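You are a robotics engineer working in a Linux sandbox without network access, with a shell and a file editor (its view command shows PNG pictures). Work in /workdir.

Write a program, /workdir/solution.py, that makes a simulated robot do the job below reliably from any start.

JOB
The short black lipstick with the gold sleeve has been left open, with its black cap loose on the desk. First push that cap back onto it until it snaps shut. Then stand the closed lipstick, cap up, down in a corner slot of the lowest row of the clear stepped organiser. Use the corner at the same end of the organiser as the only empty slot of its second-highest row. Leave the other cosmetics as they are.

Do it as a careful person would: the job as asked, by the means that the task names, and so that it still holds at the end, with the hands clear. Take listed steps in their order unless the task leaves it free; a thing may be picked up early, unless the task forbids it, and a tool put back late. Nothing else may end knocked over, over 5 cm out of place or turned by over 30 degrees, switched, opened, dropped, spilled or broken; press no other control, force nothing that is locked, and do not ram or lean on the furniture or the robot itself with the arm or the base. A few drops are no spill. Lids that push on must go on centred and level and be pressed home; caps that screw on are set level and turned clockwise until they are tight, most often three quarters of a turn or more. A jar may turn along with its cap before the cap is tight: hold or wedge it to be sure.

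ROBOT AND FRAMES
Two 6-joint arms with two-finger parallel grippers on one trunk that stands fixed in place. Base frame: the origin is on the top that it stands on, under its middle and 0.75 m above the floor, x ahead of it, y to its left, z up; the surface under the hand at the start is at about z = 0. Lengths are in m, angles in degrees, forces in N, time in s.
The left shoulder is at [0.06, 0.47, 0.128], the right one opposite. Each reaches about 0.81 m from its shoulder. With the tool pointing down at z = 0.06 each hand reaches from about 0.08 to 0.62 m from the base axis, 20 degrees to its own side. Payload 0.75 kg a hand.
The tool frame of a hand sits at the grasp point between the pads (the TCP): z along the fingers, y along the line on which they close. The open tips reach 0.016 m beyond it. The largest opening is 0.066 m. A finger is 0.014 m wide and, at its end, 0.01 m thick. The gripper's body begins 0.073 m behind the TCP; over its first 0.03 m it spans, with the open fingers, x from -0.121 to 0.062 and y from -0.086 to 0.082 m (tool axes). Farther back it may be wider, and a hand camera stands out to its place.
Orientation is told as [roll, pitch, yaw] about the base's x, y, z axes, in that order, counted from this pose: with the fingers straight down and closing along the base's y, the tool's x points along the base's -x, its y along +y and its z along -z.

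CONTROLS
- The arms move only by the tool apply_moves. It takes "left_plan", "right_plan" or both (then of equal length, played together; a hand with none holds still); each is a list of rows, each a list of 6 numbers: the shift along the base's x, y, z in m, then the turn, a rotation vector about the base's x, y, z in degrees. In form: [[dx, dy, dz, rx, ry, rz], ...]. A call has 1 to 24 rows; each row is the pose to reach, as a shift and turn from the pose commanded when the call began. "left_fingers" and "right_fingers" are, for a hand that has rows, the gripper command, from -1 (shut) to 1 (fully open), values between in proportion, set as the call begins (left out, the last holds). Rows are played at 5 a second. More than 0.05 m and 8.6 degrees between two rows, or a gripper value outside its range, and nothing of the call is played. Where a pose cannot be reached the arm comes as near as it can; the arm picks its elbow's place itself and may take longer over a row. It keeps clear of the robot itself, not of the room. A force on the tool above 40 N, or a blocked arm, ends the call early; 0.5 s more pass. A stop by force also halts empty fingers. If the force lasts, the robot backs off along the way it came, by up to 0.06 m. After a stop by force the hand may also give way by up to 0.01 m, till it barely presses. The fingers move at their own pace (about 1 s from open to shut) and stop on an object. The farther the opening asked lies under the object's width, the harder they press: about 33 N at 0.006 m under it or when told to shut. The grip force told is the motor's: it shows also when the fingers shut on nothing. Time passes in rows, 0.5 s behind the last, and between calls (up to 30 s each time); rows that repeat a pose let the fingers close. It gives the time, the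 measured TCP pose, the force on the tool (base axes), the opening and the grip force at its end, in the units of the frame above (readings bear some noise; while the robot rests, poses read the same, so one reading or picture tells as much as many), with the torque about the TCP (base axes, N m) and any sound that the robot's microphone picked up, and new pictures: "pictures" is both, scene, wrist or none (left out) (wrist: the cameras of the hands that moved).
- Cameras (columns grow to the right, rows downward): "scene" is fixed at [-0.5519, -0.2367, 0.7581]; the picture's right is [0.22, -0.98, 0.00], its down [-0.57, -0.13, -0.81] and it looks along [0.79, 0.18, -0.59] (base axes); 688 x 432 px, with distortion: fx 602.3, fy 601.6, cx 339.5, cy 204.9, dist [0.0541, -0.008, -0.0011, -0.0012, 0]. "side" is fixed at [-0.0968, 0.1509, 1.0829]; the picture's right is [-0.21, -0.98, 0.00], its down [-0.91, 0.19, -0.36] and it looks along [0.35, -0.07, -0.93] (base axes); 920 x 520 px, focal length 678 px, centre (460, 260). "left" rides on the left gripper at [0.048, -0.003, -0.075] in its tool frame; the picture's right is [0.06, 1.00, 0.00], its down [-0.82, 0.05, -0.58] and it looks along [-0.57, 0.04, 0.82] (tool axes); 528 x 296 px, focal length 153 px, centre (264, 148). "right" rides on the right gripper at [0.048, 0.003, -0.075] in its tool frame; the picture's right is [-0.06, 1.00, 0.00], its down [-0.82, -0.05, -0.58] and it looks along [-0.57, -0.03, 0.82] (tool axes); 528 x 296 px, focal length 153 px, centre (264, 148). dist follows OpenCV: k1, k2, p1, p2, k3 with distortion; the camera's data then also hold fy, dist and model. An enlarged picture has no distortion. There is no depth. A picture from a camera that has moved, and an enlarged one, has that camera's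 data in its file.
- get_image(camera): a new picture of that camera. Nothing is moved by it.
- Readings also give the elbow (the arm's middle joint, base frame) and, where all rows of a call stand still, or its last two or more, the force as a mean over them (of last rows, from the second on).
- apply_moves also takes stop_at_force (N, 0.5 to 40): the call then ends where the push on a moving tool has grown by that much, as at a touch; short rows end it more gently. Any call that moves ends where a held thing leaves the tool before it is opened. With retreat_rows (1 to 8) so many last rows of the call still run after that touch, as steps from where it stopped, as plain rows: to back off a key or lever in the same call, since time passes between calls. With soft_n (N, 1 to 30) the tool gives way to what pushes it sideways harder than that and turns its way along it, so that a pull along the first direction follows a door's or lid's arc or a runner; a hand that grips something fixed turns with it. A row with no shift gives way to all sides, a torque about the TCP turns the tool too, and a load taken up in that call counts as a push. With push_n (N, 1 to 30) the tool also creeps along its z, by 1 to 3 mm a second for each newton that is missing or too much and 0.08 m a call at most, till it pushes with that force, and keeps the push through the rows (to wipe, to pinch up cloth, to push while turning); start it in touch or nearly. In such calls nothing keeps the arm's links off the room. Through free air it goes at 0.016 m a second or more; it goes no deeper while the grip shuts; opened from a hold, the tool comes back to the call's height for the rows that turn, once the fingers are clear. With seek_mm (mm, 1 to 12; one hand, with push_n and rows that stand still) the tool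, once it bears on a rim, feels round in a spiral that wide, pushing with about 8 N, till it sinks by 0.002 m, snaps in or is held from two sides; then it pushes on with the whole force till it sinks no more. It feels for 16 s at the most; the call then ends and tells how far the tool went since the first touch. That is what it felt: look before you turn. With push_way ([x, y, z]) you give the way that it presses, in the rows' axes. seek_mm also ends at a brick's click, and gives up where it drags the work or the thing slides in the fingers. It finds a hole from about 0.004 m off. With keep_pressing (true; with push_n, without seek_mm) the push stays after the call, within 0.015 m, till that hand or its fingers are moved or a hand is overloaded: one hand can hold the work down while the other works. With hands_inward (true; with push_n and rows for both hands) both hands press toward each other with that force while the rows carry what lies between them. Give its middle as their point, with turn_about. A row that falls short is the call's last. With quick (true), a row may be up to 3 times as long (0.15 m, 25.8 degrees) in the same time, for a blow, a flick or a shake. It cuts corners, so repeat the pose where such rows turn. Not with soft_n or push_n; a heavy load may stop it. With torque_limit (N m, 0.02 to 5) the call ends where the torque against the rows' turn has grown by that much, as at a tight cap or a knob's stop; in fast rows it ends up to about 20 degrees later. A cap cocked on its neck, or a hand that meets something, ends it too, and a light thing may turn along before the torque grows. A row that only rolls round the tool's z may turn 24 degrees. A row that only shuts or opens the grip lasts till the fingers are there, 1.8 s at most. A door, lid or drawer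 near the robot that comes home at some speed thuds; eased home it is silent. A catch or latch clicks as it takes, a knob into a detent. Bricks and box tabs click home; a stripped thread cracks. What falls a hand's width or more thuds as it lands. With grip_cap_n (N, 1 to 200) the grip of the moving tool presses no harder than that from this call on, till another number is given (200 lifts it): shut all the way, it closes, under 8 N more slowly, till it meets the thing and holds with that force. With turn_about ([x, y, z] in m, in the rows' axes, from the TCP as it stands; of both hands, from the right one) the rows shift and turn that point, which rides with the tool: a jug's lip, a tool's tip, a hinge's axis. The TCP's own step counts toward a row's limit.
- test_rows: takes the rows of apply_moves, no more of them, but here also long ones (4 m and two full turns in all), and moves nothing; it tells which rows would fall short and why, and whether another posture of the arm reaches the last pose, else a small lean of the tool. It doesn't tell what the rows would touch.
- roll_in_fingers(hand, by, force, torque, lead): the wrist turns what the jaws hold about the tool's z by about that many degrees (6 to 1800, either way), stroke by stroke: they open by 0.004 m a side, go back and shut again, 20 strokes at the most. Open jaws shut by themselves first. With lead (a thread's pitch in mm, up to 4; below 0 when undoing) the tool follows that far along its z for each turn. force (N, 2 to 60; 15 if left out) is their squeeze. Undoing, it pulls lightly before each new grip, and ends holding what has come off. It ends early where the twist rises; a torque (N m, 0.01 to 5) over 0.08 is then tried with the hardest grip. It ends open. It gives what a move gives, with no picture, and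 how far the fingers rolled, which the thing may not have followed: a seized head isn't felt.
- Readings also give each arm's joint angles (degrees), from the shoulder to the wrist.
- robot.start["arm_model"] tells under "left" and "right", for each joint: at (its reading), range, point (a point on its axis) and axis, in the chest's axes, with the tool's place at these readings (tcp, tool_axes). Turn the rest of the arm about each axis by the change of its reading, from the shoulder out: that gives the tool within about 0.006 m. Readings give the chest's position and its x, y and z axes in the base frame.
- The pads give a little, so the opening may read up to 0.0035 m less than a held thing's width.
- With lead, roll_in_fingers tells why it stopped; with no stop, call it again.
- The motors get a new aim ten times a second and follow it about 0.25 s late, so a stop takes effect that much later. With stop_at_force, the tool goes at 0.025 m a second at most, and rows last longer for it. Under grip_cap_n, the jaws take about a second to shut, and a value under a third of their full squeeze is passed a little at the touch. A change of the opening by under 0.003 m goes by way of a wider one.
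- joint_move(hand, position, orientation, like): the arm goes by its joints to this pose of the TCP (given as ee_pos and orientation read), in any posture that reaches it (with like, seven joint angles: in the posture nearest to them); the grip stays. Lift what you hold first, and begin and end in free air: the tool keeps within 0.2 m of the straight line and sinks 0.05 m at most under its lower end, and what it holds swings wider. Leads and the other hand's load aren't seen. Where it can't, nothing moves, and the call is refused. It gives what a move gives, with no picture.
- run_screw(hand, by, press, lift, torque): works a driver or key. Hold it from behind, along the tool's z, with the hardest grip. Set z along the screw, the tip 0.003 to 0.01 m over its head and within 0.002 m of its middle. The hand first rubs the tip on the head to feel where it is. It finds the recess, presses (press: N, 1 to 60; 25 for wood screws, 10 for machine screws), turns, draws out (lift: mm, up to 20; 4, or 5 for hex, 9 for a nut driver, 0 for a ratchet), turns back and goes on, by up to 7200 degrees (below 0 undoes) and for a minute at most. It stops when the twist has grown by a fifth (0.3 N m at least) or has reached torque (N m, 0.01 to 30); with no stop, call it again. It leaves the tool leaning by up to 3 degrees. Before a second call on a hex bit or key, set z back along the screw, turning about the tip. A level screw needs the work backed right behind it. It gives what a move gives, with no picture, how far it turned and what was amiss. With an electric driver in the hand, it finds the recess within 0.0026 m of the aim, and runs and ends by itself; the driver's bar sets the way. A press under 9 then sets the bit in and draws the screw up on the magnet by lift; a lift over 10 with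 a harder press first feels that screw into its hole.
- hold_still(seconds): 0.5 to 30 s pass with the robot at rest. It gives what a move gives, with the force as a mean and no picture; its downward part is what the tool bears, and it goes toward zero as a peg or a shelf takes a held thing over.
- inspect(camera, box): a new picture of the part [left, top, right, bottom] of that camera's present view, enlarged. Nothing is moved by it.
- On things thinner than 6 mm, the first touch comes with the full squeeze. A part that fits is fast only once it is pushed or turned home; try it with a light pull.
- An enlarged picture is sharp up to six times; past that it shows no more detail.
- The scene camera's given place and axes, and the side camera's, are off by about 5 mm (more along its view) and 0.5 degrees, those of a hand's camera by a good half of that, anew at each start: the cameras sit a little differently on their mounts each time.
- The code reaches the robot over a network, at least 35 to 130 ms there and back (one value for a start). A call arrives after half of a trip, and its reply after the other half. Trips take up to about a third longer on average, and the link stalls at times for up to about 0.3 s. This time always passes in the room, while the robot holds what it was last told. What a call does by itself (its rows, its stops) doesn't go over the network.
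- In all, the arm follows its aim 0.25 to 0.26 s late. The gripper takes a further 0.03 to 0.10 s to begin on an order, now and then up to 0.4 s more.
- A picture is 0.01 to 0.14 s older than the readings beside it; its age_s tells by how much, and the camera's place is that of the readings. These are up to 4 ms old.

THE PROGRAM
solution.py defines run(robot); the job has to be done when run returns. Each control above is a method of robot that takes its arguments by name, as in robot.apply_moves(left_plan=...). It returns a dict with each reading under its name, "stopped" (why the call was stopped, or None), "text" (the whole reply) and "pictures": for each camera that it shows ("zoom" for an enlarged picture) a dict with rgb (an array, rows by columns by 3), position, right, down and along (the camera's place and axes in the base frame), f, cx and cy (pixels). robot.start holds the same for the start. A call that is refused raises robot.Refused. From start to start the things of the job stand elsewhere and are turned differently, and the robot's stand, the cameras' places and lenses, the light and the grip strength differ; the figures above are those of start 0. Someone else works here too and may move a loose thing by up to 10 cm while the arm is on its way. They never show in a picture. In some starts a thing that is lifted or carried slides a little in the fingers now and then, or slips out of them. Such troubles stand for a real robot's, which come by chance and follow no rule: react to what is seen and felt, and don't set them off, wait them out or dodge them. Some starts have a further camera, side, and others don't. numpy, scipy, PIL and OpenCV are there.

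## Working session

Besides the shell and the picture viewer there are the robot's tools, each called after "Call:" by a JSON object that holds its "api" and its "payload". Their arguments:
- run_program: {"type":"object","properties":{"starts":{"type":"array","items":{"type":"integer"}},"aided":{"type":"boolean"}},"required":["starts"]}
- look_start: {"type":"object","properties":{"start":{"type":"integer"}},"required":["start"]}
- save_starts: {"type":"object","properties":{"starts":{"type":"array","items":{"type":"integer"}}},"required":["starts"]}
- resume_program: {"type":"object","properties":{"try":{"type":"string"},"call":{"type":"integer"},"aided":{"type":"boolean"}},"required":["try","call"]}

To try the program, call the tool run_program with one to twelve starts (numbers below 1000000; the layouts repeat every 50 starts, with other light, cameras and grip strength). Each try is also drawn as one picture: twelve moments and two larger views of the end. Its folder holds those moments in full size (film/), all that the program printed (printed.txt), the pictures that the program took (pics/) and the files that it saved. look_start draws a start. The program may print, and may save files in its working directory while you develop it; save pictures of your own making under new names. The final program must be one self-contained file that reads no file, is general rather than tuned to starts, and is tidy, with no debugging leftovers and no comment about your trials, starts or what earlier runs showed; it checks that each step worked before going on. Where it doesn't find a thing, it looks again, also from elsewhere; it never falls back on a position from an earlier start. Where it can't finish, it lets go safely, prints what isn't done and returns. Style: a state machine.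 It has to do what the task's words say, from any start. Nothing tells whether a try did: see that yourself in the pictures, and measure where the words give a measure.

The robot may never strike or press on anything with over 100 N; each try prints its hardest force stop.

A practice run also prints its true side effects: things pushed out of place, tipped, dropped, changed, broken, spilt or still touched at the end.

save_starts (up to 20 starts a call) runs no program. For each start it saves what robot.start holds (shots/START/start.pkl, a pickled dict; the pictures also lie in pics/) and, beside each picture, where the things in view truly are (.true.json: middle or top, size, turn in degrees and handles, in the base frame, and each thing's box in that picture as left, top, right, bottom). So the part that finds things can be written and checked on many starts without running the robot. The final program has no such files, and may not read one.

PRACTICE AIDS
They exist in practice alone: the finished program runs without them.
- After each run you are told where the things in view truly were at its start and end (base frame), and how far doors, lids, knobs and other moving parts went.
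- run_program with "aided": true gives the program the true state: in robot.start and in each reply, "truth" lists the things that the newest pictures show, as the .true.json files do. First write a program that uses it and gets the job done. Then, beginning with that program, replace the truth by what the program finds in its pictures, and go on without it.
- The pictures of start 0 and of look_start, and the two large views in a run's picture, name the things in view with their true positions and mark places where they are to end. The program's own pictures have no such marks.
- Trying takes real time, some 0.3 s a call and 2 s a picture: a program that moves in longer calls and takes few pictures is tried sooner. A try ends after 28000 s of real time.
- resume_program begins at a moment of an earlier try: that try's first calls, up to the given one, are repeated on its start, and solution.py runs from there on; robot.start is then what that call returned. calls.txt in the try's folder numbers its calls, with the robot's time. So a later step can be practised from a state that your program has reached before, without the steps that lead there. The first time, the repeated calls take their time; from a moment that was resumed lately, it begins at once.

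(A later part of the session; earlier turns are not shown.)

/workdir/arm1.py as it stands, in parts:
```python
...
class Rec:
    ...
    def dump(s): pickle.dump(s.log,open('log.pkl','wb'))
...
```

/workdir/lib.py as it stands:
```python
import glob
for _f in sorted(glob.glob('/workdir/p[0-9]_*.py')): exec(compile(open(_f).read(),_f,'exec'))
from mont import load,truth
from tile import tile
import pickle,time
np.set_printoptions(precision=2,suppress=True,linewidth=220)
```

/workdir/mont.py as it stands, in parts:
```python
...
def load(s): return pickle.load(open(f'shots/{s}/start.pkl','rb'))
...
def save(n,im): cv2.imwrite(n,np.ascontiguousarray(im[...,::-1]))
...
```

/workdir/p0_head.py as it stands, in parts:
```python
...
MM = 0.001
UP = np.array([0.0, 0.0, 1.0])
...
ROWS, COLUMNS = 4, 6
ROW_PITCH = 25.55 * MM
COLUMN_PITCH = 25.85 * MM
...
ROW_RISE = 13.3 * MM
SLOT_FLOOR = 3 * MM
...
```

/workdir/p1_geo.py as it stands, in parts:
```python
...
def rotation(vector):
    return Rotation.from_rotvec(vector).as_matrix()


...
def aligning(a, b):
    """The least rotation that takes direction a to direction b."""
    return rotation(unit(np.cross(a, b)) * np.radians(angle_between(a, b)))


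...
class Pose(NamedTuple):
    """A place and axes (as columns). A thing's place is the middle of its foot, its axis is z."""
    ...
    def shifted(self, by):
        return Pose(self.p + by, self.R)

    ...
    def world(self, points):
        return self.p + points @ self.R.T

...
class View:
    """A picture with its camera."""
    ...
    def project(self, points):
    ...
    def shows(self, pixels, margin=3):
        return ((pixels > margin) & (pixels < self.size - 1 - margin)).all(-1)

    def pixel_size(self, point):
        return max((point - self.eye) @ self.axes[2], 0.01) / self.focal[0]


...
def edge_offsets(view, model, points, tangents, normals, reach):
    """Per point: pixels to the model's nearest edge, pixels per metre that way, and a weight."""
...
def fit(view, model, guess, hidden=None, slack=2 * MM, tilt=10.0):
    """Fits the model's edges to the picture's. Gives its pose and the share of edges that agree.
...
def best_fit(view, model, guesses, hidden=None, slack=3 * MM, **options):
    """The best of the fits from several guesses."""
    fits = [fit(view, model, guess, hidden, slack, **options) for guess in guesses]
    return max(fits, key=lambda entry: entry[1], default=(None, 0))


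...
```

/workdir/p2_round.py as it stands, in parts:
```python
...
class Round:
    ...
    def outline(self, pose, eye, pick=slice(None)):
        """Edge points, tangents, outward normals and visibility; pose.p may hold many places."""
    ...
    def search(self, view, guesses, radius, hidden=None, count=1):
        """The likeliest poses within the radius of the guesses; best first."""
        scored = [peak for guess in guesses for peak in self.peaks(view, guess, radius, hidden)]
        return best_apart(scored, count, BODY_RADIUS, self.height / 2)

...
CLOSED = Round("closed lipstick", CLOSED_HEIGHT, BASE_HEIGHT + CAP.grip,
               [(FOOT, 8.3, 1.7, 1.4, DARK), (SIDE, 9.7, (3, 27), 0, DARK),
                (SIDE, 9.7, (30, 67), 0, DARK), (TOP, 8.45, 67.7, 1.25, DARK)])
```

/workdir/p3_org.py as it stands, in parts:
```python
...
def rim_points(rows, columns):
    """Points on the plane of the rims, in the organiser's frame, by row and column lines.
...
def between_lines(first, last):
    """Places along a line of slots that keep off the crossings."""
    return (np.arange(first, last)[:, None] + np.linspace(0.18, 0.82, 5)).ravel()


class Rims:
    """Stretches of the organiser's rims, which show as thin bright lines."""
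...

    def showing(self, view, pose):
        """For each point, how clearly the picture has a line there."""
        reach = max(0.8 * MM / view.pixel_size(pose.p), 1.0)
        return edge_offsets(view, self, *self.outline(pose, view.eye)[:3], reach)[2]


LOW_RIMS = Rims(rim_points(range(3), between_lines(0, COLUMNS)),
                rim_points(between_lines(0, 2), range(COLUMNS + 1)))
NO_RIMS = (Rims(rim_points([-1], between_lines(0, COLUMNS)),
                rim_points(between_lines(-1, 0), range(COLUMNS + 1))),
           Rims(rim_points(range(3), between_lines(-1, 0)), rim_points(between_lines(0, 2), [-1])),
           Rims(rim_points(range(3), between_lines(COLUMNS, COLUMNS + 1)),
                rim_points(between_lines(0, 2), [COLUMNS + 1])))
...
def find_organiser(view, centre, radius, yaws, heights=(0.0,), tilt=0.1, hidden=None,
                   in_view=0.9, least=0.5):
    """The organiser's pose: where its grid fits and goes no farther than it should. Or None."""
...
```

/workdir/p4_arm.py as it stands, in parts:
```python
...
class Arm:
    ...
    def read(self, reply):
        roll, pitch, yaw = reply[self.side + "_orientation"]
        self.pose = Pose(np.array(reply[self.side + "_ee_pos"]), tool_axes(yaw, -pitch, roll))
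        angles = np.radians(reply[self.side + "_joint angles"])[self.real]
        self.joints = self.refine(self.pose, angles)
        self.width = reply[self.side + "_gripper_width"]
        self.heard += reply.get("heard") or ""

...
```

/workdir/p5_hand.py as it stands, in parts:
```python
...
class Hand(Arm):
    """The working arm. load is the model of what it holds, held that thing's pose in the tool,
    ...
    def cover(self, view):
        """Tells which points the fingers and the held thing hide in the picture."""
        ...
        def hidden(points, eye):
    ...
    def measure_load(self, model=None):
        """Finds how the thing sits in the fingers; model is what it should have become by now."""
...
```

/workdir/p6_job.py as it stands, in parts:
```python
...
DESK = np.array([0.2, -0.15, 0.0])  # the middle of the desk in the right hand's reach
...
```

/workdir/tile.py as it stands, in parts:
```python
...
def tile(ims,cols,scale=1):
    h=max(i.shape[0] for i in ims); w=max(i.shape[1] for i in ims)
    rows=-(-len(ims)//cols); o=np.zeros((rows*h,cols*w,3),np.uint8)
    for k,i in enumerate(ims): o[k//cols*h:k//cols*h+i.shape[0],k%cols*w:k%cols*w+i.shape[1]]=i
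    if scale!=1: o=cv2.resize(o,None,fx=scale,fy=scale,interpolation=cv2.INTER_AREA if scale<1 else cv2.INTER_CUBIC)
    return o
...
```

```bash
cd /workdir && cat mont.py tile.py; cat runs/038_start40/pics/118_zoom.json; cat > q1.py <<'E'
from lib import *
d='runs/038_start40/pics/'
def V(n): return View(load(d+n))
def draw(view,poses,txt=''):
    im=np.ascontiguousarray((255*(view.rgb[...,::-1]/255)**.75).astype(np.uint8))
    for pose,c in zip(poses,[(0,255,0),(0,0,255),(255,255,0)]):
        if pose is None: continue
        for a in view.project(pose.world(LOW_RIMS.points)): cv2.circle(im,(int(round(a[0])),int(round(a[1]))),1,c,-1)
    cv2.putText(im,txt,(4,16),0,.5,(0,255,255)); return cv2.resize(im,(640,360))
v=V('002_scene'); rough=find_organiser(v, DESK + [0.1, 0, 0], 0.3, range(0, 360, 3)); print(rough.p*1000,rough.heading)
ims=[draw(v,[rough],'scene')]
c=V('006_zoom'); found=find_organiser(c, rough.p, 0.05, rough.heading + np.arange(-9, 10, 3),(-0.01, 0.0, 0.01), 5, None, least=0.75); print(found.p*1000,found.heading)
ims.append(draw(c,[found],'006'))
known=found
for n in ('118_zoom','122_zoom','124_zoom','143_zoom'):
    c=V(n); f=find_organiser(c, known.p, 18 * MM, known.heading + np.arange(-6, 7, 3),(-0.008, 0.0, 0.008), 5, None, 0.4)
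    print(n,f and f.p*1000,f and f.heading); ims.append(draw(c,[f,known],n)); known=f or known
cv2.imwrite('t.png',tile(ims,2))
E
python3 q1.py
```

```text
import sys,pickle,json,glob
import numpy as np, cv2
def load(s): return pickle.load(open(f'shots/{s}/start.pkl','rb'))
def truth(s):
    th={}
    for f in glob.glob(f'shots/{s}/pics/*.true.json'):
        for t in json.load(open(f))['things']: th[t['name']]=t
    return th
def proj(c,P):
    P=np.atleast_2d(P)-c['position']
    x=P@c['right'];y=P@c['down'];z=P@c['along']
    x=x/z;y=y/z
    if 'dist' in c:
        k1,k2,p1,p2,k3=c['dist'];r2=x*x+y*y
        g=1+k1*r2+k2*r2*r2+k3*r2**3
        x,y=x*g+2*p1*x*y+p2*(r2+2*x*x),y*g+p1*(r2+2*y*y)+2*p2*x*y
    return np.stack([c['f']*x+c['cx'],c.get('fy',c['f'])*y+c['cy']],-1)
def save(n,im): cv2.imwrite(n,np.ascontiguousarray(im[...,::-1]))
if __name__=='__main__':
    ims=[load(s)['pictures']['scene']['rgb'] for s in range(12)]
    save('m_scene.png',np.vstack([np.hstack(ims[i*3:i*3+3]) for i in range(4)]))
    ims=[load(s)['pictures']['side']['rgb'] for s in range(6)]
    save('m_side.png',np.vstack([np.hstack(ims[i*2:i*2+2]) for i in range(3)]))
import sys,cv2,numpy as np
def tile(ims,cols,scale=1):
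    h=max(i.shape[0] for i in ims); w=max(i.shape[1] for i in ims)
    rows=-(-len(ims)//cols); o=np.zeros((rows*h,cols*w,3),np.uint8)
    for k,i in enumerate(ims): o[k//cols*h:k//cols*h+i.shape[0],k%cols*w:k%cols*w+i.shape[1]]=i
    if scale!=1: o=cv2.resize(o,None,fx=scale,fy=scale,interpolation=cv2.INTER_AREA if scale<1 else cv2.INTER_CUBIC)
    return o
if __name__=='__main__':
    cols=int(sys.argv[1]); sc=float(sys.argv[2])
    cv2.imwrite('/workdir/t.png',tile([cv2.imread(f) for f in sys.argv[3:]],cols,sc))
{"position": [0.2163, -0.1572, 0.2367], "right": [0.3003, 0.9516, 0.0653], "down": [0.4181, -0.1929, 0.8877], "along": [0.8573, -0.2392, -0.4557], "f": 251.3, "cx": 216.4, "cy": 242.7, "age_s": 0.04}Traceback (most recent call last):
  File "/workdir/q1.py", line 10, in <module>
    v=V('002_scene'); rough=find_organiser(v, DESK + [0.1, 0, 0], 0.3, range(0, 360, 3)); print(rough.p*1000,rough.heading)
  File "/workdir/q1.py", line 3, in V
    def V(n): return View(load(d+n))
                          ~~~~^^^^^
  File "/workdir/mont.py", line 3, in load
    def load(s): return pickle.load(open(f'shots/{s}/start.pkl','rb'))
                                    ~~~~^^^^^^^^^^^^^^^^^^^^^^^^^^^^^
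FileNotFoundError: [Errno 2] No such file or directory: 'shots/runs/038_start40/pics/002_scene/start.pkl'
```

```bash
cd /workdir && cat > qlib.py <<'E'
from lib import *
import json
def pic(path):
    j=json.load(open(path+'.json')); j['rgb']=cv2.imread(path+'.png')[...,::-1]; return j
def draw(view,poses,txt='',size=(640,360)):
    im=np.ascontiguousarray((255*(view.rgb[...,::-1]/255)**.75).astype(np.uint8))
    k=size[0]/im.shape[1]; im=cv2.resize(im,None,fx=k,fy=k,interpolation=cv2.INTER_CUBIC)
    for pose,c in zip(poses,[(0,255,0),(0,0,255),(255,255,0)]):
        if pose is None: continue
        for a in (view.project(pose.world(LOW_RIMS.points))+.5)*k-.5: cv2.circle(im,(int(round(a[0])),int(round(a[1]))),1,c,-1)
    cv2.putText(im,txt,(4,16),0,.5,(0,255,255)); return im
E
cat > q1.py <<'E'
from qlib import *
d='runs/038_start40/pics/'
def V(n): return View(pic(d+n))
v=V('002_scene'); rough=find_organiser(v, DESK + [0.1, 0, 0], 0.3, range(0, 360, 3)); print(rough.p*1000,rough.heading)
ims=[draw(v,[rough],'scene')]
c=V('006_zoom'); found=find_organiser(c, rough.p, 0.05, rough.heading + np.arange(-9, 10, 3),(-0.01, 0.0, 0.01), 5, None, least=0.75); print(found.p*1000,found.heading)
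ims.append(draw(c,[found],'006'))
known=found
for n in ('118_zoom','122_zoom','124_zoom','143_zoom'):
    c=V(n); f=find_organiser(c, known.p, 18 * MM, known.heading + np.arange(-6, 7, 3),(-0.008, 0.0, 0.008), 5, None, 0.4)
    print(n,f and f.p*1000,f and f.heading); ims.append(draw(c,[f,known],n)); known=f or known
cv2.imwrite('t.png',tile(ims,2))
E
python3 q1.py
```

```text
[ 280.8  -111.13    0.62] 0.008550090341927323
[ 278.91 -113.61    2.21] 5.204377619533909
118_zoom [ 296.67 -117.54   12.42] 4.48151182946124
122_zoom [ 297.71 -117.56   14.18] 4.209737475749218
124_zoom [ 270.91 -120.37    3.81] 4.621382045455355
143_zoom [ 282.41 -118.74    7.87] 4.047081738148176
```

View /workdir/t.png

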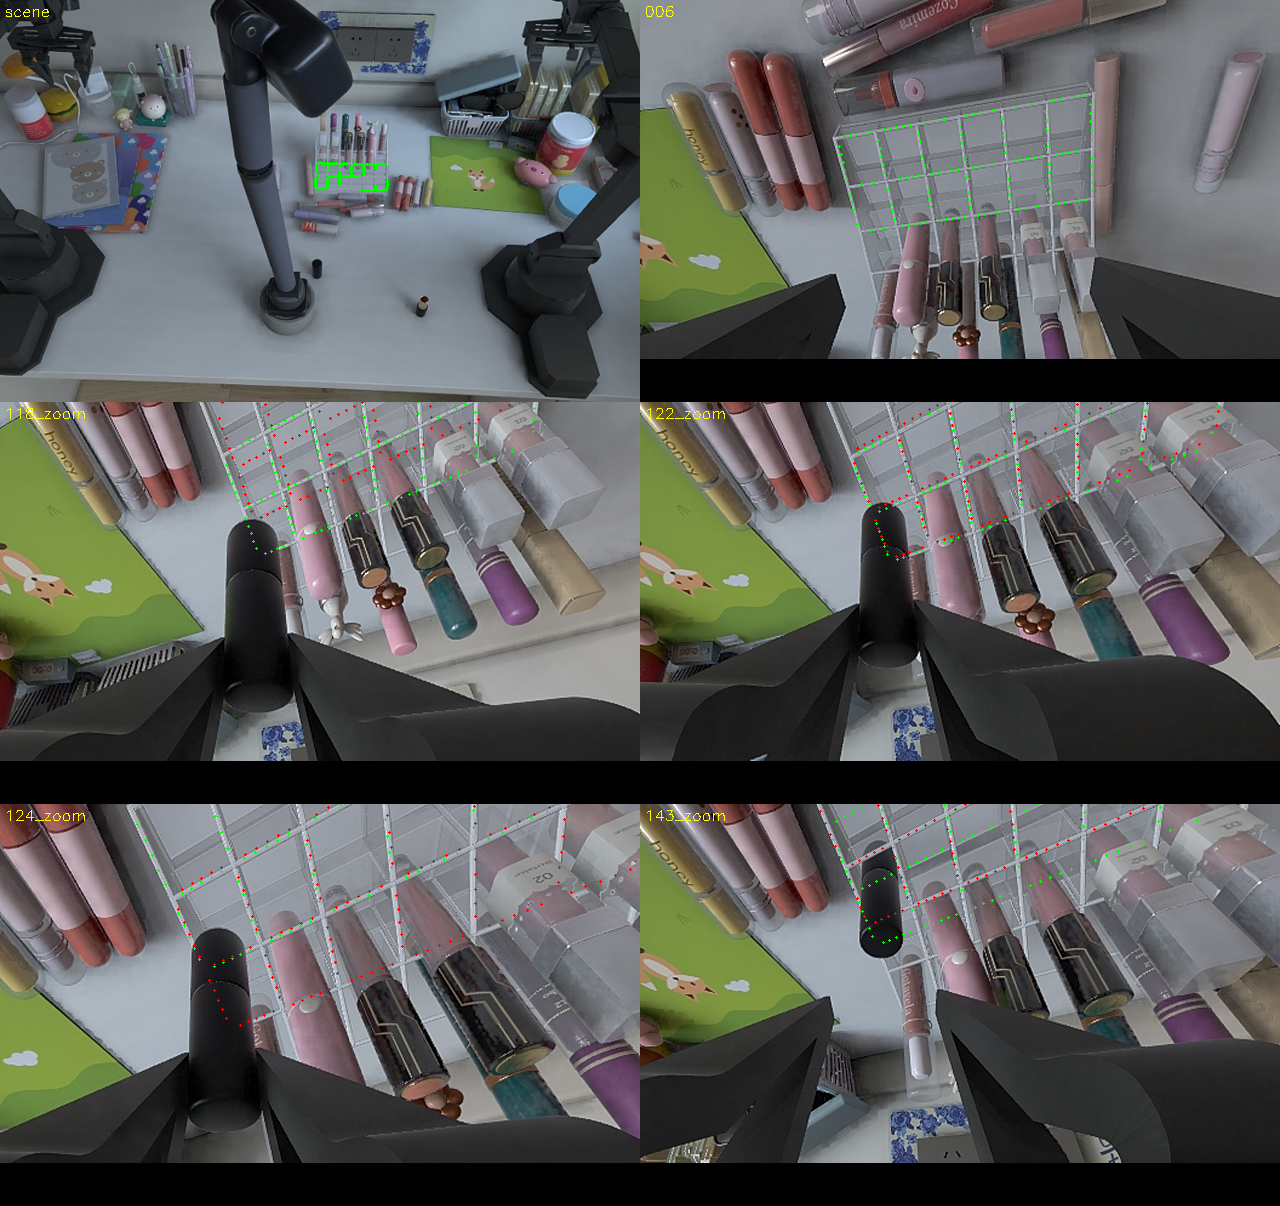

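```bash
cd /workdir && grep -h -E "choose_slot|find_slot_again|slot_offset|measure_load" runs/036_start211/notes.txt | cut -c1-200 | head -20; cat > q2.py <<'E'
import glob,re,numpy as np
np.set_printoptions(precision=1,suppress=True,linewidth=200)
R=[]
for f in sorted(glob.glob('runs/0[23]*/notes.txt')):
    L=open(f).read().split('\n'); seq=[]; lean=None
    for l in L:
        m=re.search(r'(choose_slot|find_slot_again|slot_offset) ->.*slot P\[([^\]]*)\]',l)
        if m: seq.append((m[1],np.array(m[2].split(),float)))
    k=[s[0] for s in seq]
    if k[:4]==['choose_slot','find_slot_again','find_slot_again','slot_offset'] and k[-1]=='find_slot_again':
        P=[s[1] for s in seq]; R.append(np.r_[P[1]-P[0],P[2]-P[1],P[3]-P[2],P[-1]-P[-2]])
R=np.array(R); print(len(R)); print('mean',R.mean(0)); print('sd',R.std(0)); print('min',R.min(0)); print('max',R.max(0))
E
python3 q2.py
```

```text
#3 t=8 make_way -> choose_slot 
#7 t=20 choose_slot -> take_stock col 0 slot P[ 354.9 -177.6    0.6] ax[2.2 0.2] org=0.94
#25 t=43 measure_load -> None held P[ 9.7 -1.7 31.4] ax[-13.9   0. ] w=19.0 cap=0.95
#30 t=49 measure_load -> None held P[ 9.7 -1.7 31.3] ax[-13.7   0.2] w=19.0 cap=0.95
#56 t=81 measure_load -> None held P[17.  -2.1 58.8] ax[-14.9   0.4] w=19.0 clos=0.97
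#59 t=90 measure_load -> None held P[17.1 -2.  58.8] ax[-14.9   0.3] w=19.0 clos=0.97
#60 t=90 find_slot_again -> <<run_path>.View obj col 0 slot P[ 355.8 -180.7   -2.2] ax[-1.1  0.6] org=1.00
#62 t=93 measure_load -> None held P[17.1 -2.  58.8] ax[-14.9   0.2] w=19.0 clos=0.84
#63 t=93 find_slot_again -> <<run_path>.View obj col 0 slot P[ 353.9 -177.8   -3.8] ax[ 1.2 -0.4] org=0.96
#66 t=97 measure_load -> None held P[17.1 -2.  59. ] ax[-15.1   0.2] w=19.0 clos=0.93
#66 t=97 slot_offset -> [ 1.1 -2.4 42.5] slot P[ 352.8 -176.4   -3.1] ax[ 1.9 -0.1] tilt [-3.6 -3.5] org=0.90
#69 t=99 measure_load -> None held P[17.1 -1.9 59.1] ax[-15.2   0.2] w=19.0 clos=0.94
#69 t=99 slot_offset -> [ 0.5 -0.7 42.5] slot P[ 352.4 -176.7   -3.1] ax[ 2.3 -0.2] tilt [-3.9 -3.6] org=0.91
#72 t=102 measure_load -> None held P[17.1 -1.9 59.4] ax[-15.5   0.2] w=19.0 clos=0.91
#72 t=102 slot_offset -> [-0.2 -0.7 29. ] slot P[ 352.2 -177.1   -2.8] ax[2.2 0.1] tilt [-2.4 -2.9] org=0.88
#74 t=104 slot_offset -> [ 0.6  0.9 16.4] slot P[ 352.  -176.8   -3.3] ax[ 2.1 -0.1] tilt [-1.4 -1.5] clos=0.93 org=0.85
#76 t=107 slot_offset -> [ 0.3 -0.5  3.6] slot P[ 351.6 -176.6   -3.8] ax[ 2.1 -0.2] tilt [-0.2 -0.1] clos=0.79 org=0.89
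#78 t=109 slot_offset -> [ 1.2 -0.3  1. ] slot P[ 351.5 -176.6   -3. ] ax[2.3 0.1] tilt [-0.4 -0.2] clos=0.76 org=0.87
#82 t=115 find_slot_again -> <<run_path>.View obj col 0 slot P[ 353.2 -177.9   -3.8] ax[ 1.4 -0.2] org=0.89
86
mean [ 0.3 -0.2 -1.2 -0.1  1.4 -0.6 -0.4  0.3  0.9  0.1 -0.1 -1.1]
sd [3.5 3.4 2.7 2.7 2.5 1.5 1.6 1.  0.7 2.1 1.8 1. ]
min [ -6.8 -11.   -8.2  -6.2  -3.8  -3.2  -3.4  -2.2  -1.2  -4.3  -3.6  -2.9]
max [8.5 7.  3.6 5.4 7.3 3.2 3.  2.5 2.6 4.2 3.8 0.5]
```

```bash
cd /workdir && cat replay.py; cat slotviews.py 2>/dev/null; cat sl.py | head -40; nproc; free -g | head -2; du -sh runs; grep -n "" p3_org.py | sed -n 1,125p | tail -75
```

```text
"""Replays a logged try offline with its own program and records the inputs of some Job methods."""
import sys,os,pickle,glob,tempfile
class End(BaseException): pass
class Mock:
    class Refused(Exception): pass
    def __init__(s,L): s.L=L; s.i=0; s.start=L[0][2]
    def __getattr__(s,n):
        def f(**k):
            if s.i+1>=len(s.L): raise End
            if s.L[s.i+1][0]!=n: raise s.Refused('mismatch')
            s.i+=1; return s.L[s.i][2]
        return f
out=[]
for d in sorted(sum([glob.glob(f'/workdir/runs/{a}_start*') for a in sys.argv[1:]],[])):
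    L=pickle.load(open(d+'/log.pkl','rb')); src=open(d+'/solution.py').read().split('import pickle as _pk')[0]
    G={}; exec(src,G); r=Mock(L); f=G['Job'].slot_offset
    def g(self):
        before=tuple(self.organiser); i=r.i+1; o=f(self); h=self.hand
        out.append(dict(d=d[14:],i=i,pic=L[i][2]['pictures']['zoom'],before=before,after=tuple(self.organiser),held=tuple(h.held),mount=tuple(h.mount),offset=o,column=self.column)); return o
    G['Job'].slot_offset=g
    try: G['run'](r)
    except End: pass
    print(d,r.i,len(L),len(out),flush=True)
pickle.dump(out,open('/workdir/slotviews.pkl','wb'))
import sys,glob,re,numpy as np
for d in sorted(sum([glob.glob(f'runs/{a}_start*') for a in sys.argv[1:]],[])):
    out=[]
    for l in open(d+'/notes.txt'):
        m=re.match(r'#(\d+) t=(\d+) (grip|measure_load).*held P\[(.*?)\] ax\[(.*?)\]',l)
        if m:
            p=np.array(m[4].split(),float); a=np.array(m[5].split(),float); r=np.radians(a[0]); 
            out.append(('G' if m[3]=='grip' else '')+'%.0f/%.0f'%(p[2]*np.cos(r)-p[0]*r,-a[0]))
    print(d[5:].ljust(12),' '.join(out))
2
               total        used        free      shared  buff/cache   available
Mem:               3           0           3           0           0           3
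9.1G	runs
51:                rim_points(between_lines(0, 2), range(COLUMNS + 1)))
52:NO_RIMS = (Rims(rim_points([-1], between_lines(0, COLUMNS)),
53:                rim_points(between_lines(-1, 0), range(COLUMNS + 1))),
54:           Rims(rim_points(range(3), between_lines(-1, 0)), rim_points(between_lines(0, 2), [-1])),
55:           Rims(rim_points(range(3), between_lines(COLUMNS, COLUMNS + 1)),
56:                rim_points(between_lines(0, 2), [COLUMNS + 1])))
57:
58:
59:def line_map(layer, degrees):
60:    """Where a map of the desk has a thin bright line that runs in the given direction."""
61:    way = np.array([np.sin(np.radians(degrees)), np.cos(np.radians(degrees))])
62:    stroke, flanks = np.zeros((7, 7), np.float32), np.zeros((7, 7), np.uint8)
63:    cv2.line(stroke, *np.round(3 + np.outer([-3, 3], way)).astype(int).tolist(), 1.0)
64:    flanks[tuple(np.round(3 + np.outer([-2.4, 2.4], way * [1, -1])).astype(int).T)] = 1
65:    along = cv2.filter2D(layer, -1, stroke / stroke.sum())
66:    lift = np.clip((along - cv2.dilate(along, flanks, borderType=cv2.BORDER_REFLECT)) / 0.05, 0, 1)
67:    return cv2.blur(cv2.dilate(lift, np.ones((2, 2))), (2, 2), anchor=(0, 0))
68:
69:
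70:def grid_candidates(view, centre, radius, yaws, heights, count=8, cell=1.6 * MM):
71:    """Poses on the desk that put the most of the lower rims on bright lines; best first."""
72:    rims = Rims(rim_points(range(3), np.arange(0.5, COLUMNS)),
73:                rim_points([0.25, 0.75, 1.25, 1.75], range(COLUMNS + 1)))
74:    size, border = 2 * int(radius / cell) + 1, int(norm(rims.points).max() / cell) + 2
75:    steps = (np.arange(size + 2 * border) - size // 2 - border) * cell
76:    desk = centre + np.stack(np.broadcast_arrays(steps[:, None], steps, 0.0), -1)
77:    smooth = blurred(shade(view.grey), 0.4 * cell / view.pixel_size(centre))
78:
79:    @cache
80:    def layer(z):
81:        return sample(smooth, view.project(desk + z * UP))
82:
83:    @cache
84:    def lines(z, degrees):
85:        return line_map(layer(z), degrees)
86:
87:    found = []
88:    for height, yaw in product(heights, yaws):
89:        axes = rotation(np.radians(yaw) * UP)
90:        points, tangents, _, _ = rims.outline(Pose(centre + height * UP, axes), view.eye)
91:        rays = points - view.eye
92:        seen_as = tangents - rays * tangents[:, 2:] / rays[:, 2:]
93:        directions = np.round(np.degrees(np.arctan2(seen_as[:, 1], seen_as[:, 0])) / 15) % 12 * 15
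94:        corners = np.round((points - centre) / cell).astype(int) + border
95:        score = sum(lines(z, degrees)[i:i + size, j:j + size]
96:                    for (i, j, _), z, degrees in zip(corners, points[:, 2], directions))
97:        score /= len(points)
98:        peaks = score == cv2.dilate(score, np.ones((9, 9)))
99:        found += [(score[i, j], Pose(desk[i + border, j + border] + height * UP, axes))
100:                  for i, j in np.argwhere(peaks & (score > max(0.7 * score.max(), 0.3)))]
101:    return best_apart(found, count, 12 * MM)
102:
103:
104:def find_organiser(view, centre, radius, yaws, heights=(0.0,), tilt=0.1, hidden=None,
105:                   in_view=0.9, least=0.5):
106:    """The organiser's pose: where its grid fits and goes no farther than it should. Or None."""
107:    best = None
108:    for guess, shift in product(grid_candidates(view, centre, radius, yaws, heights), (0, 3, -3)):
109:        guess = guess.shifted(shift * MM * guess.R[:, 0])
110:        pose, share = fit(view, LOW_RIMS, guess, hidden, slack=3 * MM, tilt=tilt)
111:        merit = share - 0.5 * max(rims.showing(view, pose).mean() for rims in NO_RIMS)
112:        if merit > least and view.shows(view.project(pose.world(LOW_RIMS.points))).mean() > in_view:
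113:            best, least = pose, merit
114:    return best
115:
116:
117:def corner_column(view, organiser):
118:    """The end column on the side of the second-highest row's only empty slot; None if unclear.
119:
120:    A thing shows its foot in the front half of its slot; an empty slot looks like the lower ones.
121:    """
122:    channels = cv2.split(shade(blurred(view.rgb, 1)))
123:
124:    def colours(row, column):
125:        points = rim_points(row + np.linspace(0.1, 0.55, 10), column + np.linspace(0.2, 0.8, 12))
```

```bash
cd /workdir && cat > q3.py <<'E'
from qlib import *
import glob,re,types
out=[]
for f in sorted(glob.glob('runs/02[6-9]*/notes.txt')+glob.glob('runs/03[0146]*/notes.txt')):
    d=f[:-10]
    try: L=pickle.load(open(d+'/log.pkl','rb'))
    except Exception as e: print(d,e); continue
    held=None; load=None
    for l in open(f):
        m=re.match(r'#(\d+) t=\d+ measure_load.*held P\[(.*?)\] ax\[(.*?)\].*(cap|clos|open)=',l)
        if m:
            a=np.radians(np.array(m[3].split(),float)); ax=np.r_[a,-np.sqrt(max(1-a@a,0))]
            held=(np.array(m[2].split(),float)*MM,aligning(UP,ax))
        m=re.match(r'#(\d+) t=\d+ (find_slot_again|choose_slot) ->.*col (\d) slot P\[(.*?)\] ax\[(.*?)\]',l)
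        if m:
            i=int(m[1]); w=next(o['right_gripper_width'] for n,k,o in L[i::-1] if 'right_gripper_width' in o)
            if 'zoom' not in (L[i][2].get('pictures') or {}): continue
            st=L[0][2]; h=Hand(types.SimpleNamespace(start=st),'right')
            out.append(dict(d=d[5:],i=i,kind=m[2],pic=L[i][2]['pictures']['zoom'],slot=np.array(m[4].split(),float)*MM,col=int(m[3]),held=held if w<.025 else None,w=w,mount=tuple(h.mount)))
print(len(out)); pickle.dump(out,open('sightviews.pkl','wb'))
E
time python3 q3.py; ls -la sightviews.pkl
```

```text
244
-rw-r--r-- 1 agent agent 114587619 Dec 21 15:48 sightviews.pkl
real	0m6.683s
user	0m3.948s
sys	0m1.762s
```

```bash
cd /workdir && cat >> qlib.py <<'E'
import types
def cover_of(e,view):
    h=Hand.__new__(Hand); h.mount=Pose(*e['mount']); h.width=e['w']
    if e['held']: h.load,h.held=CLOSED,Pose(*e['held'])
    return h.cover(view)
def guard(view,pose,rims):
    inview=view.shows(view.project(pose.world(rims.points)))
    reach = max(0.8 * MM / view.pixel_size(pose.p), 1.0)
    w=edge_offsets(view, rims, *rims.outline(pose, view.eye)[:3], reach)[2]
    return w.sum()/max(inview.sum(),.3*len(w)), inview.mean()
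E
cat > q4.py <<'E'
from qlib import *
E=pickle.load(open('sightviews.pkl','rb')); R=[]
for e in E:
    v=View(e['pic']); c=cover_of(e,v); x,y,_=rim_points(.5,e['col']+.5)[0]
    cands=[Pose(e['slot']-rotation(np.radians(a)*UP)@[x,y,SLOT_FLOOR],rotation(np.radians(a)*UP)) for a in (-4,-1,2,5)]
    true,sh=best_fit(v,LOW_RIMS,cands,c,slack=4*MM,tilt=5); e['true']=tuple(true)
    row=[]
    for dr,dc in ((0,0),(1,0),(-1,0),(0,1),(0,-1)):
        g=true.shifted(true.R@[dr*ROW_PITCH,dc*COLUMN_PITCH,dr*ROW_RISE]); p,s=fit(v,LOW_RIMS,g,c,slack=3*MM,tilt=5)
        G=[guard(v,p,r) for r in NO_RIMS]
        row.append([s,*[g[0] for g in G],*[g[1] for g in G],s-.5*max(g[0] for g in G)])
    R.append(row)
R=np.array(R); pickle.dump(E,open('sightviews.pkl','wb')); np.save('q4.npy',R)
for kind in ('choose_slot','find_slot_again'):
    m=np.array([e['kind']==kind for e in E]); print(kind,m.sum(),'cols: share, guard front,right,left, inview f,r,l, merit')
    for k,n in enumerate(['true','back','fwd','left','right']):
        print(n.ljust(6),'min',R[m,k].min(0),'med',np.median(R[m,k],0),'max',R[m,k].max(0))
    print('margin',np.sort(R[m,0,-1]-R[m,1:,-1].max(1))[:12])
E
time python3 q4.py
```

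```text
choose_slot 67 cols: share, guard front,right,left, inview f,r,l, merit
true   min [0.86 0.   0.   0.   0.25 1.   1.   0.83] med [0.95 0.03 0.03 0.   1.   1.   1.   0.93] max [1.   0.14 0.11 0.03 1.   1.   1.   0.99]
back   min [0.89 0.66 0.   0.   1.   1.   1.   0.39] med [0.92 0.96 0.01 0.   1.   1.   1.   0.44] max [0.95 1.   0.11 0.11 1.   1.   1.   0.58]
fwd    min [0.59 0.   0.   0.   0.   0.72 0.68 0.51] med [0.62 0.03 0.04 0.   0.86 1.   1.   0.59] max [0.87 0.12 0.2  0.03 1.   1.   1.   0.87]
left   min [0.73 0.   0.71 0.   0.22 1.   1.   0.25] med [0.81 0.02 0.85 0.   1.   1.   1.   0.38] max [0.85 0.06 1.   0.01 1.   1.   1.   0.47]
right  min [0.78 0.   0.   0.55 0.26 1.   1.   0.33] med [0.84 0.03 0.02 0.82 1.   1.   1.   0.41] max [0.9  0.13 0.15 1.   1.   1.   1.   0.56]
margin [0.11 0.17 0.19 0.2  0.23 0.24 0.25 0.25 0.25 0.26 0.27 0.27]
find_slot_again 177 cols: share, guard front,right,left, inview f,r,l, merit
true   min [0.83 0.   0.   0.   0.   1.   0.   0.78] med [0.95 0.05 0.01 0.   0.32 1.   0.2  0.92] max [1.   0.14 0.08 0.06 0.48 1.   0.4  1.  ]
back   min [0.78 0.46 0.   0.   0.14 1.   0.08 0.31] med [0.83 0.91 0.02 0.   0.72 1.   0.4  0.39] max [0.9  1.   0.21 0.15 0.88 1.   0.8  0.55]
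fwd    min [0.46 0.   0.   0.   0.   0.68 0.   0.45] med [0.77 0.   0.02 0.   0.05 1.   0.04 0.75] max [0.9  0.09 0.13 0.   0.12 1.   0.2  0.88]
left   min [0.84 0.   0.24 0.   0.   0.8  0.   0.48] med [0.92 0.03 0.44 0.   0.17 1.   0.   0.68] max [1.   0.09 0.96 0.   0.32 1.   0.08 0.78]
right  min [0.66 0.   0.   0.   0.03 1.   0.   0.17] med [0.82 0.05 0.01 1.   0.48 1.   0.6  0.32] max [0.86 0.18 0.29 1.   0.63 1.   0.68 0.74]
margin [0.06 0.07 0.07 0.08 0.08 0.09 0.09 0.09 0.09 0.1  0.1  0.1 ]
real	1m17.967s
user	1m13.534s
sys	0m0.429s
```

```bash
cd /workdir && python3 - <<'E'
s=open('p3_org.py').read()
a=s.index('    def showing(self, view, pose):'); b=s.index('def line_map')
s=s[:a]+'''    def showing(self, view, pose, hidden):
        """How clearly the picture has these lines, from 0 to 1; NaN if too few are in sight."""
        points, tangents, normals, _ = self.outline(pose, view.eye)
        reach = max(0.8 * MM / view.pixel_size(pose.p), 1.0)
        seen = view.shows(view.project(points))
        if hidden:
            seen &= ~hidden(points, view.eye)
        weights = edge_offsets(view, self, points, tangents, normals, reach)[2][seen]
        return weights.mean() if len(weights) >= 8 else np.nan


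LOW_RIMS = Rims(rim_points(range(3), between_lines(0, COLUMNS)),
                rim_points(between_lines(0, 2), range(COLUMNS + 1)))

# The outermost slots at the front and at both ends, each with the step to where no more follow.
BORDERS = ((Rims(rim_points([0], between_lines(0, COLUMNS)),
                 rim_points(between_lines(0, 1), range(COLUMNS + 1))), [-ROW_PITCH, 0, -ROW_RISE]),
           (Rims(rim_points(range(3), between_lines(0, 1)),
                 rim_points(between_lines(0, 2), [0])), [0, -COLUMN_PITCH, 0]),
           (Rims(rim_points(range(3), between_lines(COLUMNS - 1, COLUMNS)),
                 rim_points(between_lines(0, 2), [COLUMNS])), [0, COLUMN_PITCH, 0]))


def border_contrast(view, pose, hidden):
    """How plainly the grid stops at the front and at an end; about 0 if a row or column off."""
    front, *ends = np.nan_to_num(
        [rims.showing(view, pose, hidden) - rims.showing(view, pose.shifted(pose.R @ step), hidden)
         for rims, step in BORDERS])
    return min(front, max(ends))


'''+s[b:]
open('p3_org.py','w').write(s)
E
cat > q5.py <<'E'
from qlib import *
E=pickle.load(open('sightviews.pkl','rb')); R=[]
for e in E:
    v=View(e['pic']); c=cover_of(e,v); true=Pose(*e['true']); row=[]
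    for dr,dc in ((0,0),(1,0),(-1,0),(0,1),(0,-1)):
        g=true.shifted(true.R@[dr*ROW_PITCH,dc*COLUMN_PITCH,dr*ROW_RISE]); p,s=fit(v,LOW_RIMS,g,c,slack=3*MM,tilt=5)
        row.append([s,border_contrast(v,p,c),*[r.showing(v,q,c) for r,st in BORDERS for q in (p,p.shifted(p.R@st))]])
    R.append(row)
R=np.array(R); np.save('q5.npy',R)
for kind in ('choose_slot','find_slot_again'):
    m=np.array([e['kind']==kind for e in E]); print(kind,m.sum(),'cols: share, contrast, in/out front, right, left')
    for k,n in enumerate(['true','back','fwd','left','right']):
        print(n.ljust(6),'min',np.nanmin(R[m,k],0),'med',np.nanmedian(R[m,k],0),'max',np.nanmax(R[m,k],0))
    print('true',np.sort(R[m,0,1])[:25]); print('wrong',np.sort(R[m,1:,1].ravel())[-12:])
E
time python3 q5.py 2>&1 | grep -v -i warn
```

```text
  print(n.ljust(6),'min',np.nanmin(R[m,k],0),'med',np.nanmedian(R[m,k],0),'max',np.nanmax(R[m,k],0))
choose_slot 67 cols: share, contrast, in/out front, right, left
true   min [0.86 0.48 0.54 0.   0.66 0.   0.72 0.  ] med [0.95 0.81 0.86 0.03 0.85 0.03 0.86 0.  ] max [1.   0.98 1.   0.13 1.   0.11 1.   0.03]
back   min [ 0.89 -0.08  0.81  0.49  0.86  0.    0.75  0.  ] med [0.92 0.02 0.99 0.94 0.98 0.01 0.87 0.  ] max [0.95 0.48 1.   1.   1.   0.11 0.93 0.11]
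fwd    min [ 0.59 -0.1   0.    0.    0.53  0.    0.45  0.  ] med [0.62 0.   0.03 0.04 0.61 0.04 0.59 0.  ] max [0.87 0.1  0.13 0.12 0.83 0.21 0.88 0.03]
left   min [ 0.73 -0.01  0.46  0.    0.73  0.72  0.    0.  ] med [0.81 0.03 0.77 0.02 0.92 0.84 0.   0.  ] max [0.85 0.21 0.85 0.06 1.   1.   0.03 0.01]
right  min [ 0.78 -0.02  0.46  0.    0.    0.    0.78  0.55] med [0.84 0.11 0.81 0.03 0.03 0.02 0.96 0.8 ] max [0.9  0.34 0.88 0.13 0.11 0.12 1.   1.  ]
true [0.48 0.49 0.5  0.5  0.51 0.51 0.51 0.51 0.51 0.52 0.52 0.52 0.53 0.53 0.53 0.66 0.68 0.7  0.71 0.71 0.73 0.73 0.73 0.74 0.74]
wrong [0.21 0.22 0.23 0.23 0.24 0.27 0.32 0.34 0.37 0.41 0.45 0.48]
find_slot_again 177 cols: share, contrast, in/out front, right, left
true   min [0.83 0.   0.79 0.   0.34 0.   0.94 0.  ] med [0.95 0.69 0.92 0.07 0.73 0.01 1.   0.  ] max [1.   1.   1.   0.19 1.   0.12 1.   0.  ]
back   min [ 0.78 -0.11  0.8   0.63  0.6   0.    0.    0.  ] med [0.83 0.   0.99 0.94 0.87 0.02 0.71 0.  ] max [0.9  0.24 1.   1.   1.   0.22 0.86 0.15]
fwd    min [ 0.46 -0.13  0.    0.    0.36  0.    0.92   nan] med [0.77 0.   0.06 0.08 0.56 0.02 0.92  nan] max [0.9  0.14 0.34 0.21 0.92 0.13 0.92  nan]
left   min [0.84 0.   0.86 0.   0.6  0.36 0.    nan] med [0.92 0.28 1.   0.07 0.99 0.67 0.    nan] max [1.   0.64 1.   0.14 1.   1.   0.    nan]
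right  min [ 0.66 -0.06  0.47  0.    0.    0.    0.83  0.92] med [0.82 0.01 0.76 0.05 0.01 0.01 1.   1.  ] max [0.86 0.12 0.83 0.38 0.12 0.29 1.   1.  ]
true [0.   0.   0.   0.   0.   0.   0.   0.3  0.31 0.34 0.34 0.35 0.35 0.35 0.35 0.36 0.36 0.36 0.36 0.37 0.37 0.37 0.37 0.37 0.37]
wrong [0.59 0.59 0.6  0.6  0.6  0.6  0.61 0.61 0.61 0.62 0.63 0.64]
real	0m53.543s
user	0m53.228s
sys	0m0.245s
```

```bash
cd /workdir && cat > q6.py <<'E'
from qlib import *
E=pickle.load(open('sightviews.pkl','rb')); R=np.load('q5.npy'); ims=[]
o=list(np.argsort(R[:,0,4])[[0,4,9,20]])+list(np.argsort(R[:,0,2])[[0,6]])
for i in o:
    e=E[i]; v=View(e['pic']); c=cover_of(e,v); p=Pose(*e['true']); im=draw(v,[],'%s #%d %s'%(e['d'],e['i'],R[i,0,2:6]),(792,0)); k=1.5
    for rims,st in BORDERS[:2]:
        pts,t,n,_=rims.outline(p,v.eye); reach=max(.8*MM/v.pixel_size(p.p),1); w=edge_offsets(v,rims,pts,t,n,reach)[2]; h=c(pts,v.eye)
        for a,ww,hh in zip((v.project(pts)+.5)*k-.5,w,h):
            if not hh: cv2.circle(im,(int(round(a[0])),int(round(a[1]))),2,(0,int(255*ww),int(255-255*ww)),-1)
    ims.append(im)
cv2.imwrite('t.png',tile(ims,2))
E
python3 q6.py
```

```text
(no output)
```

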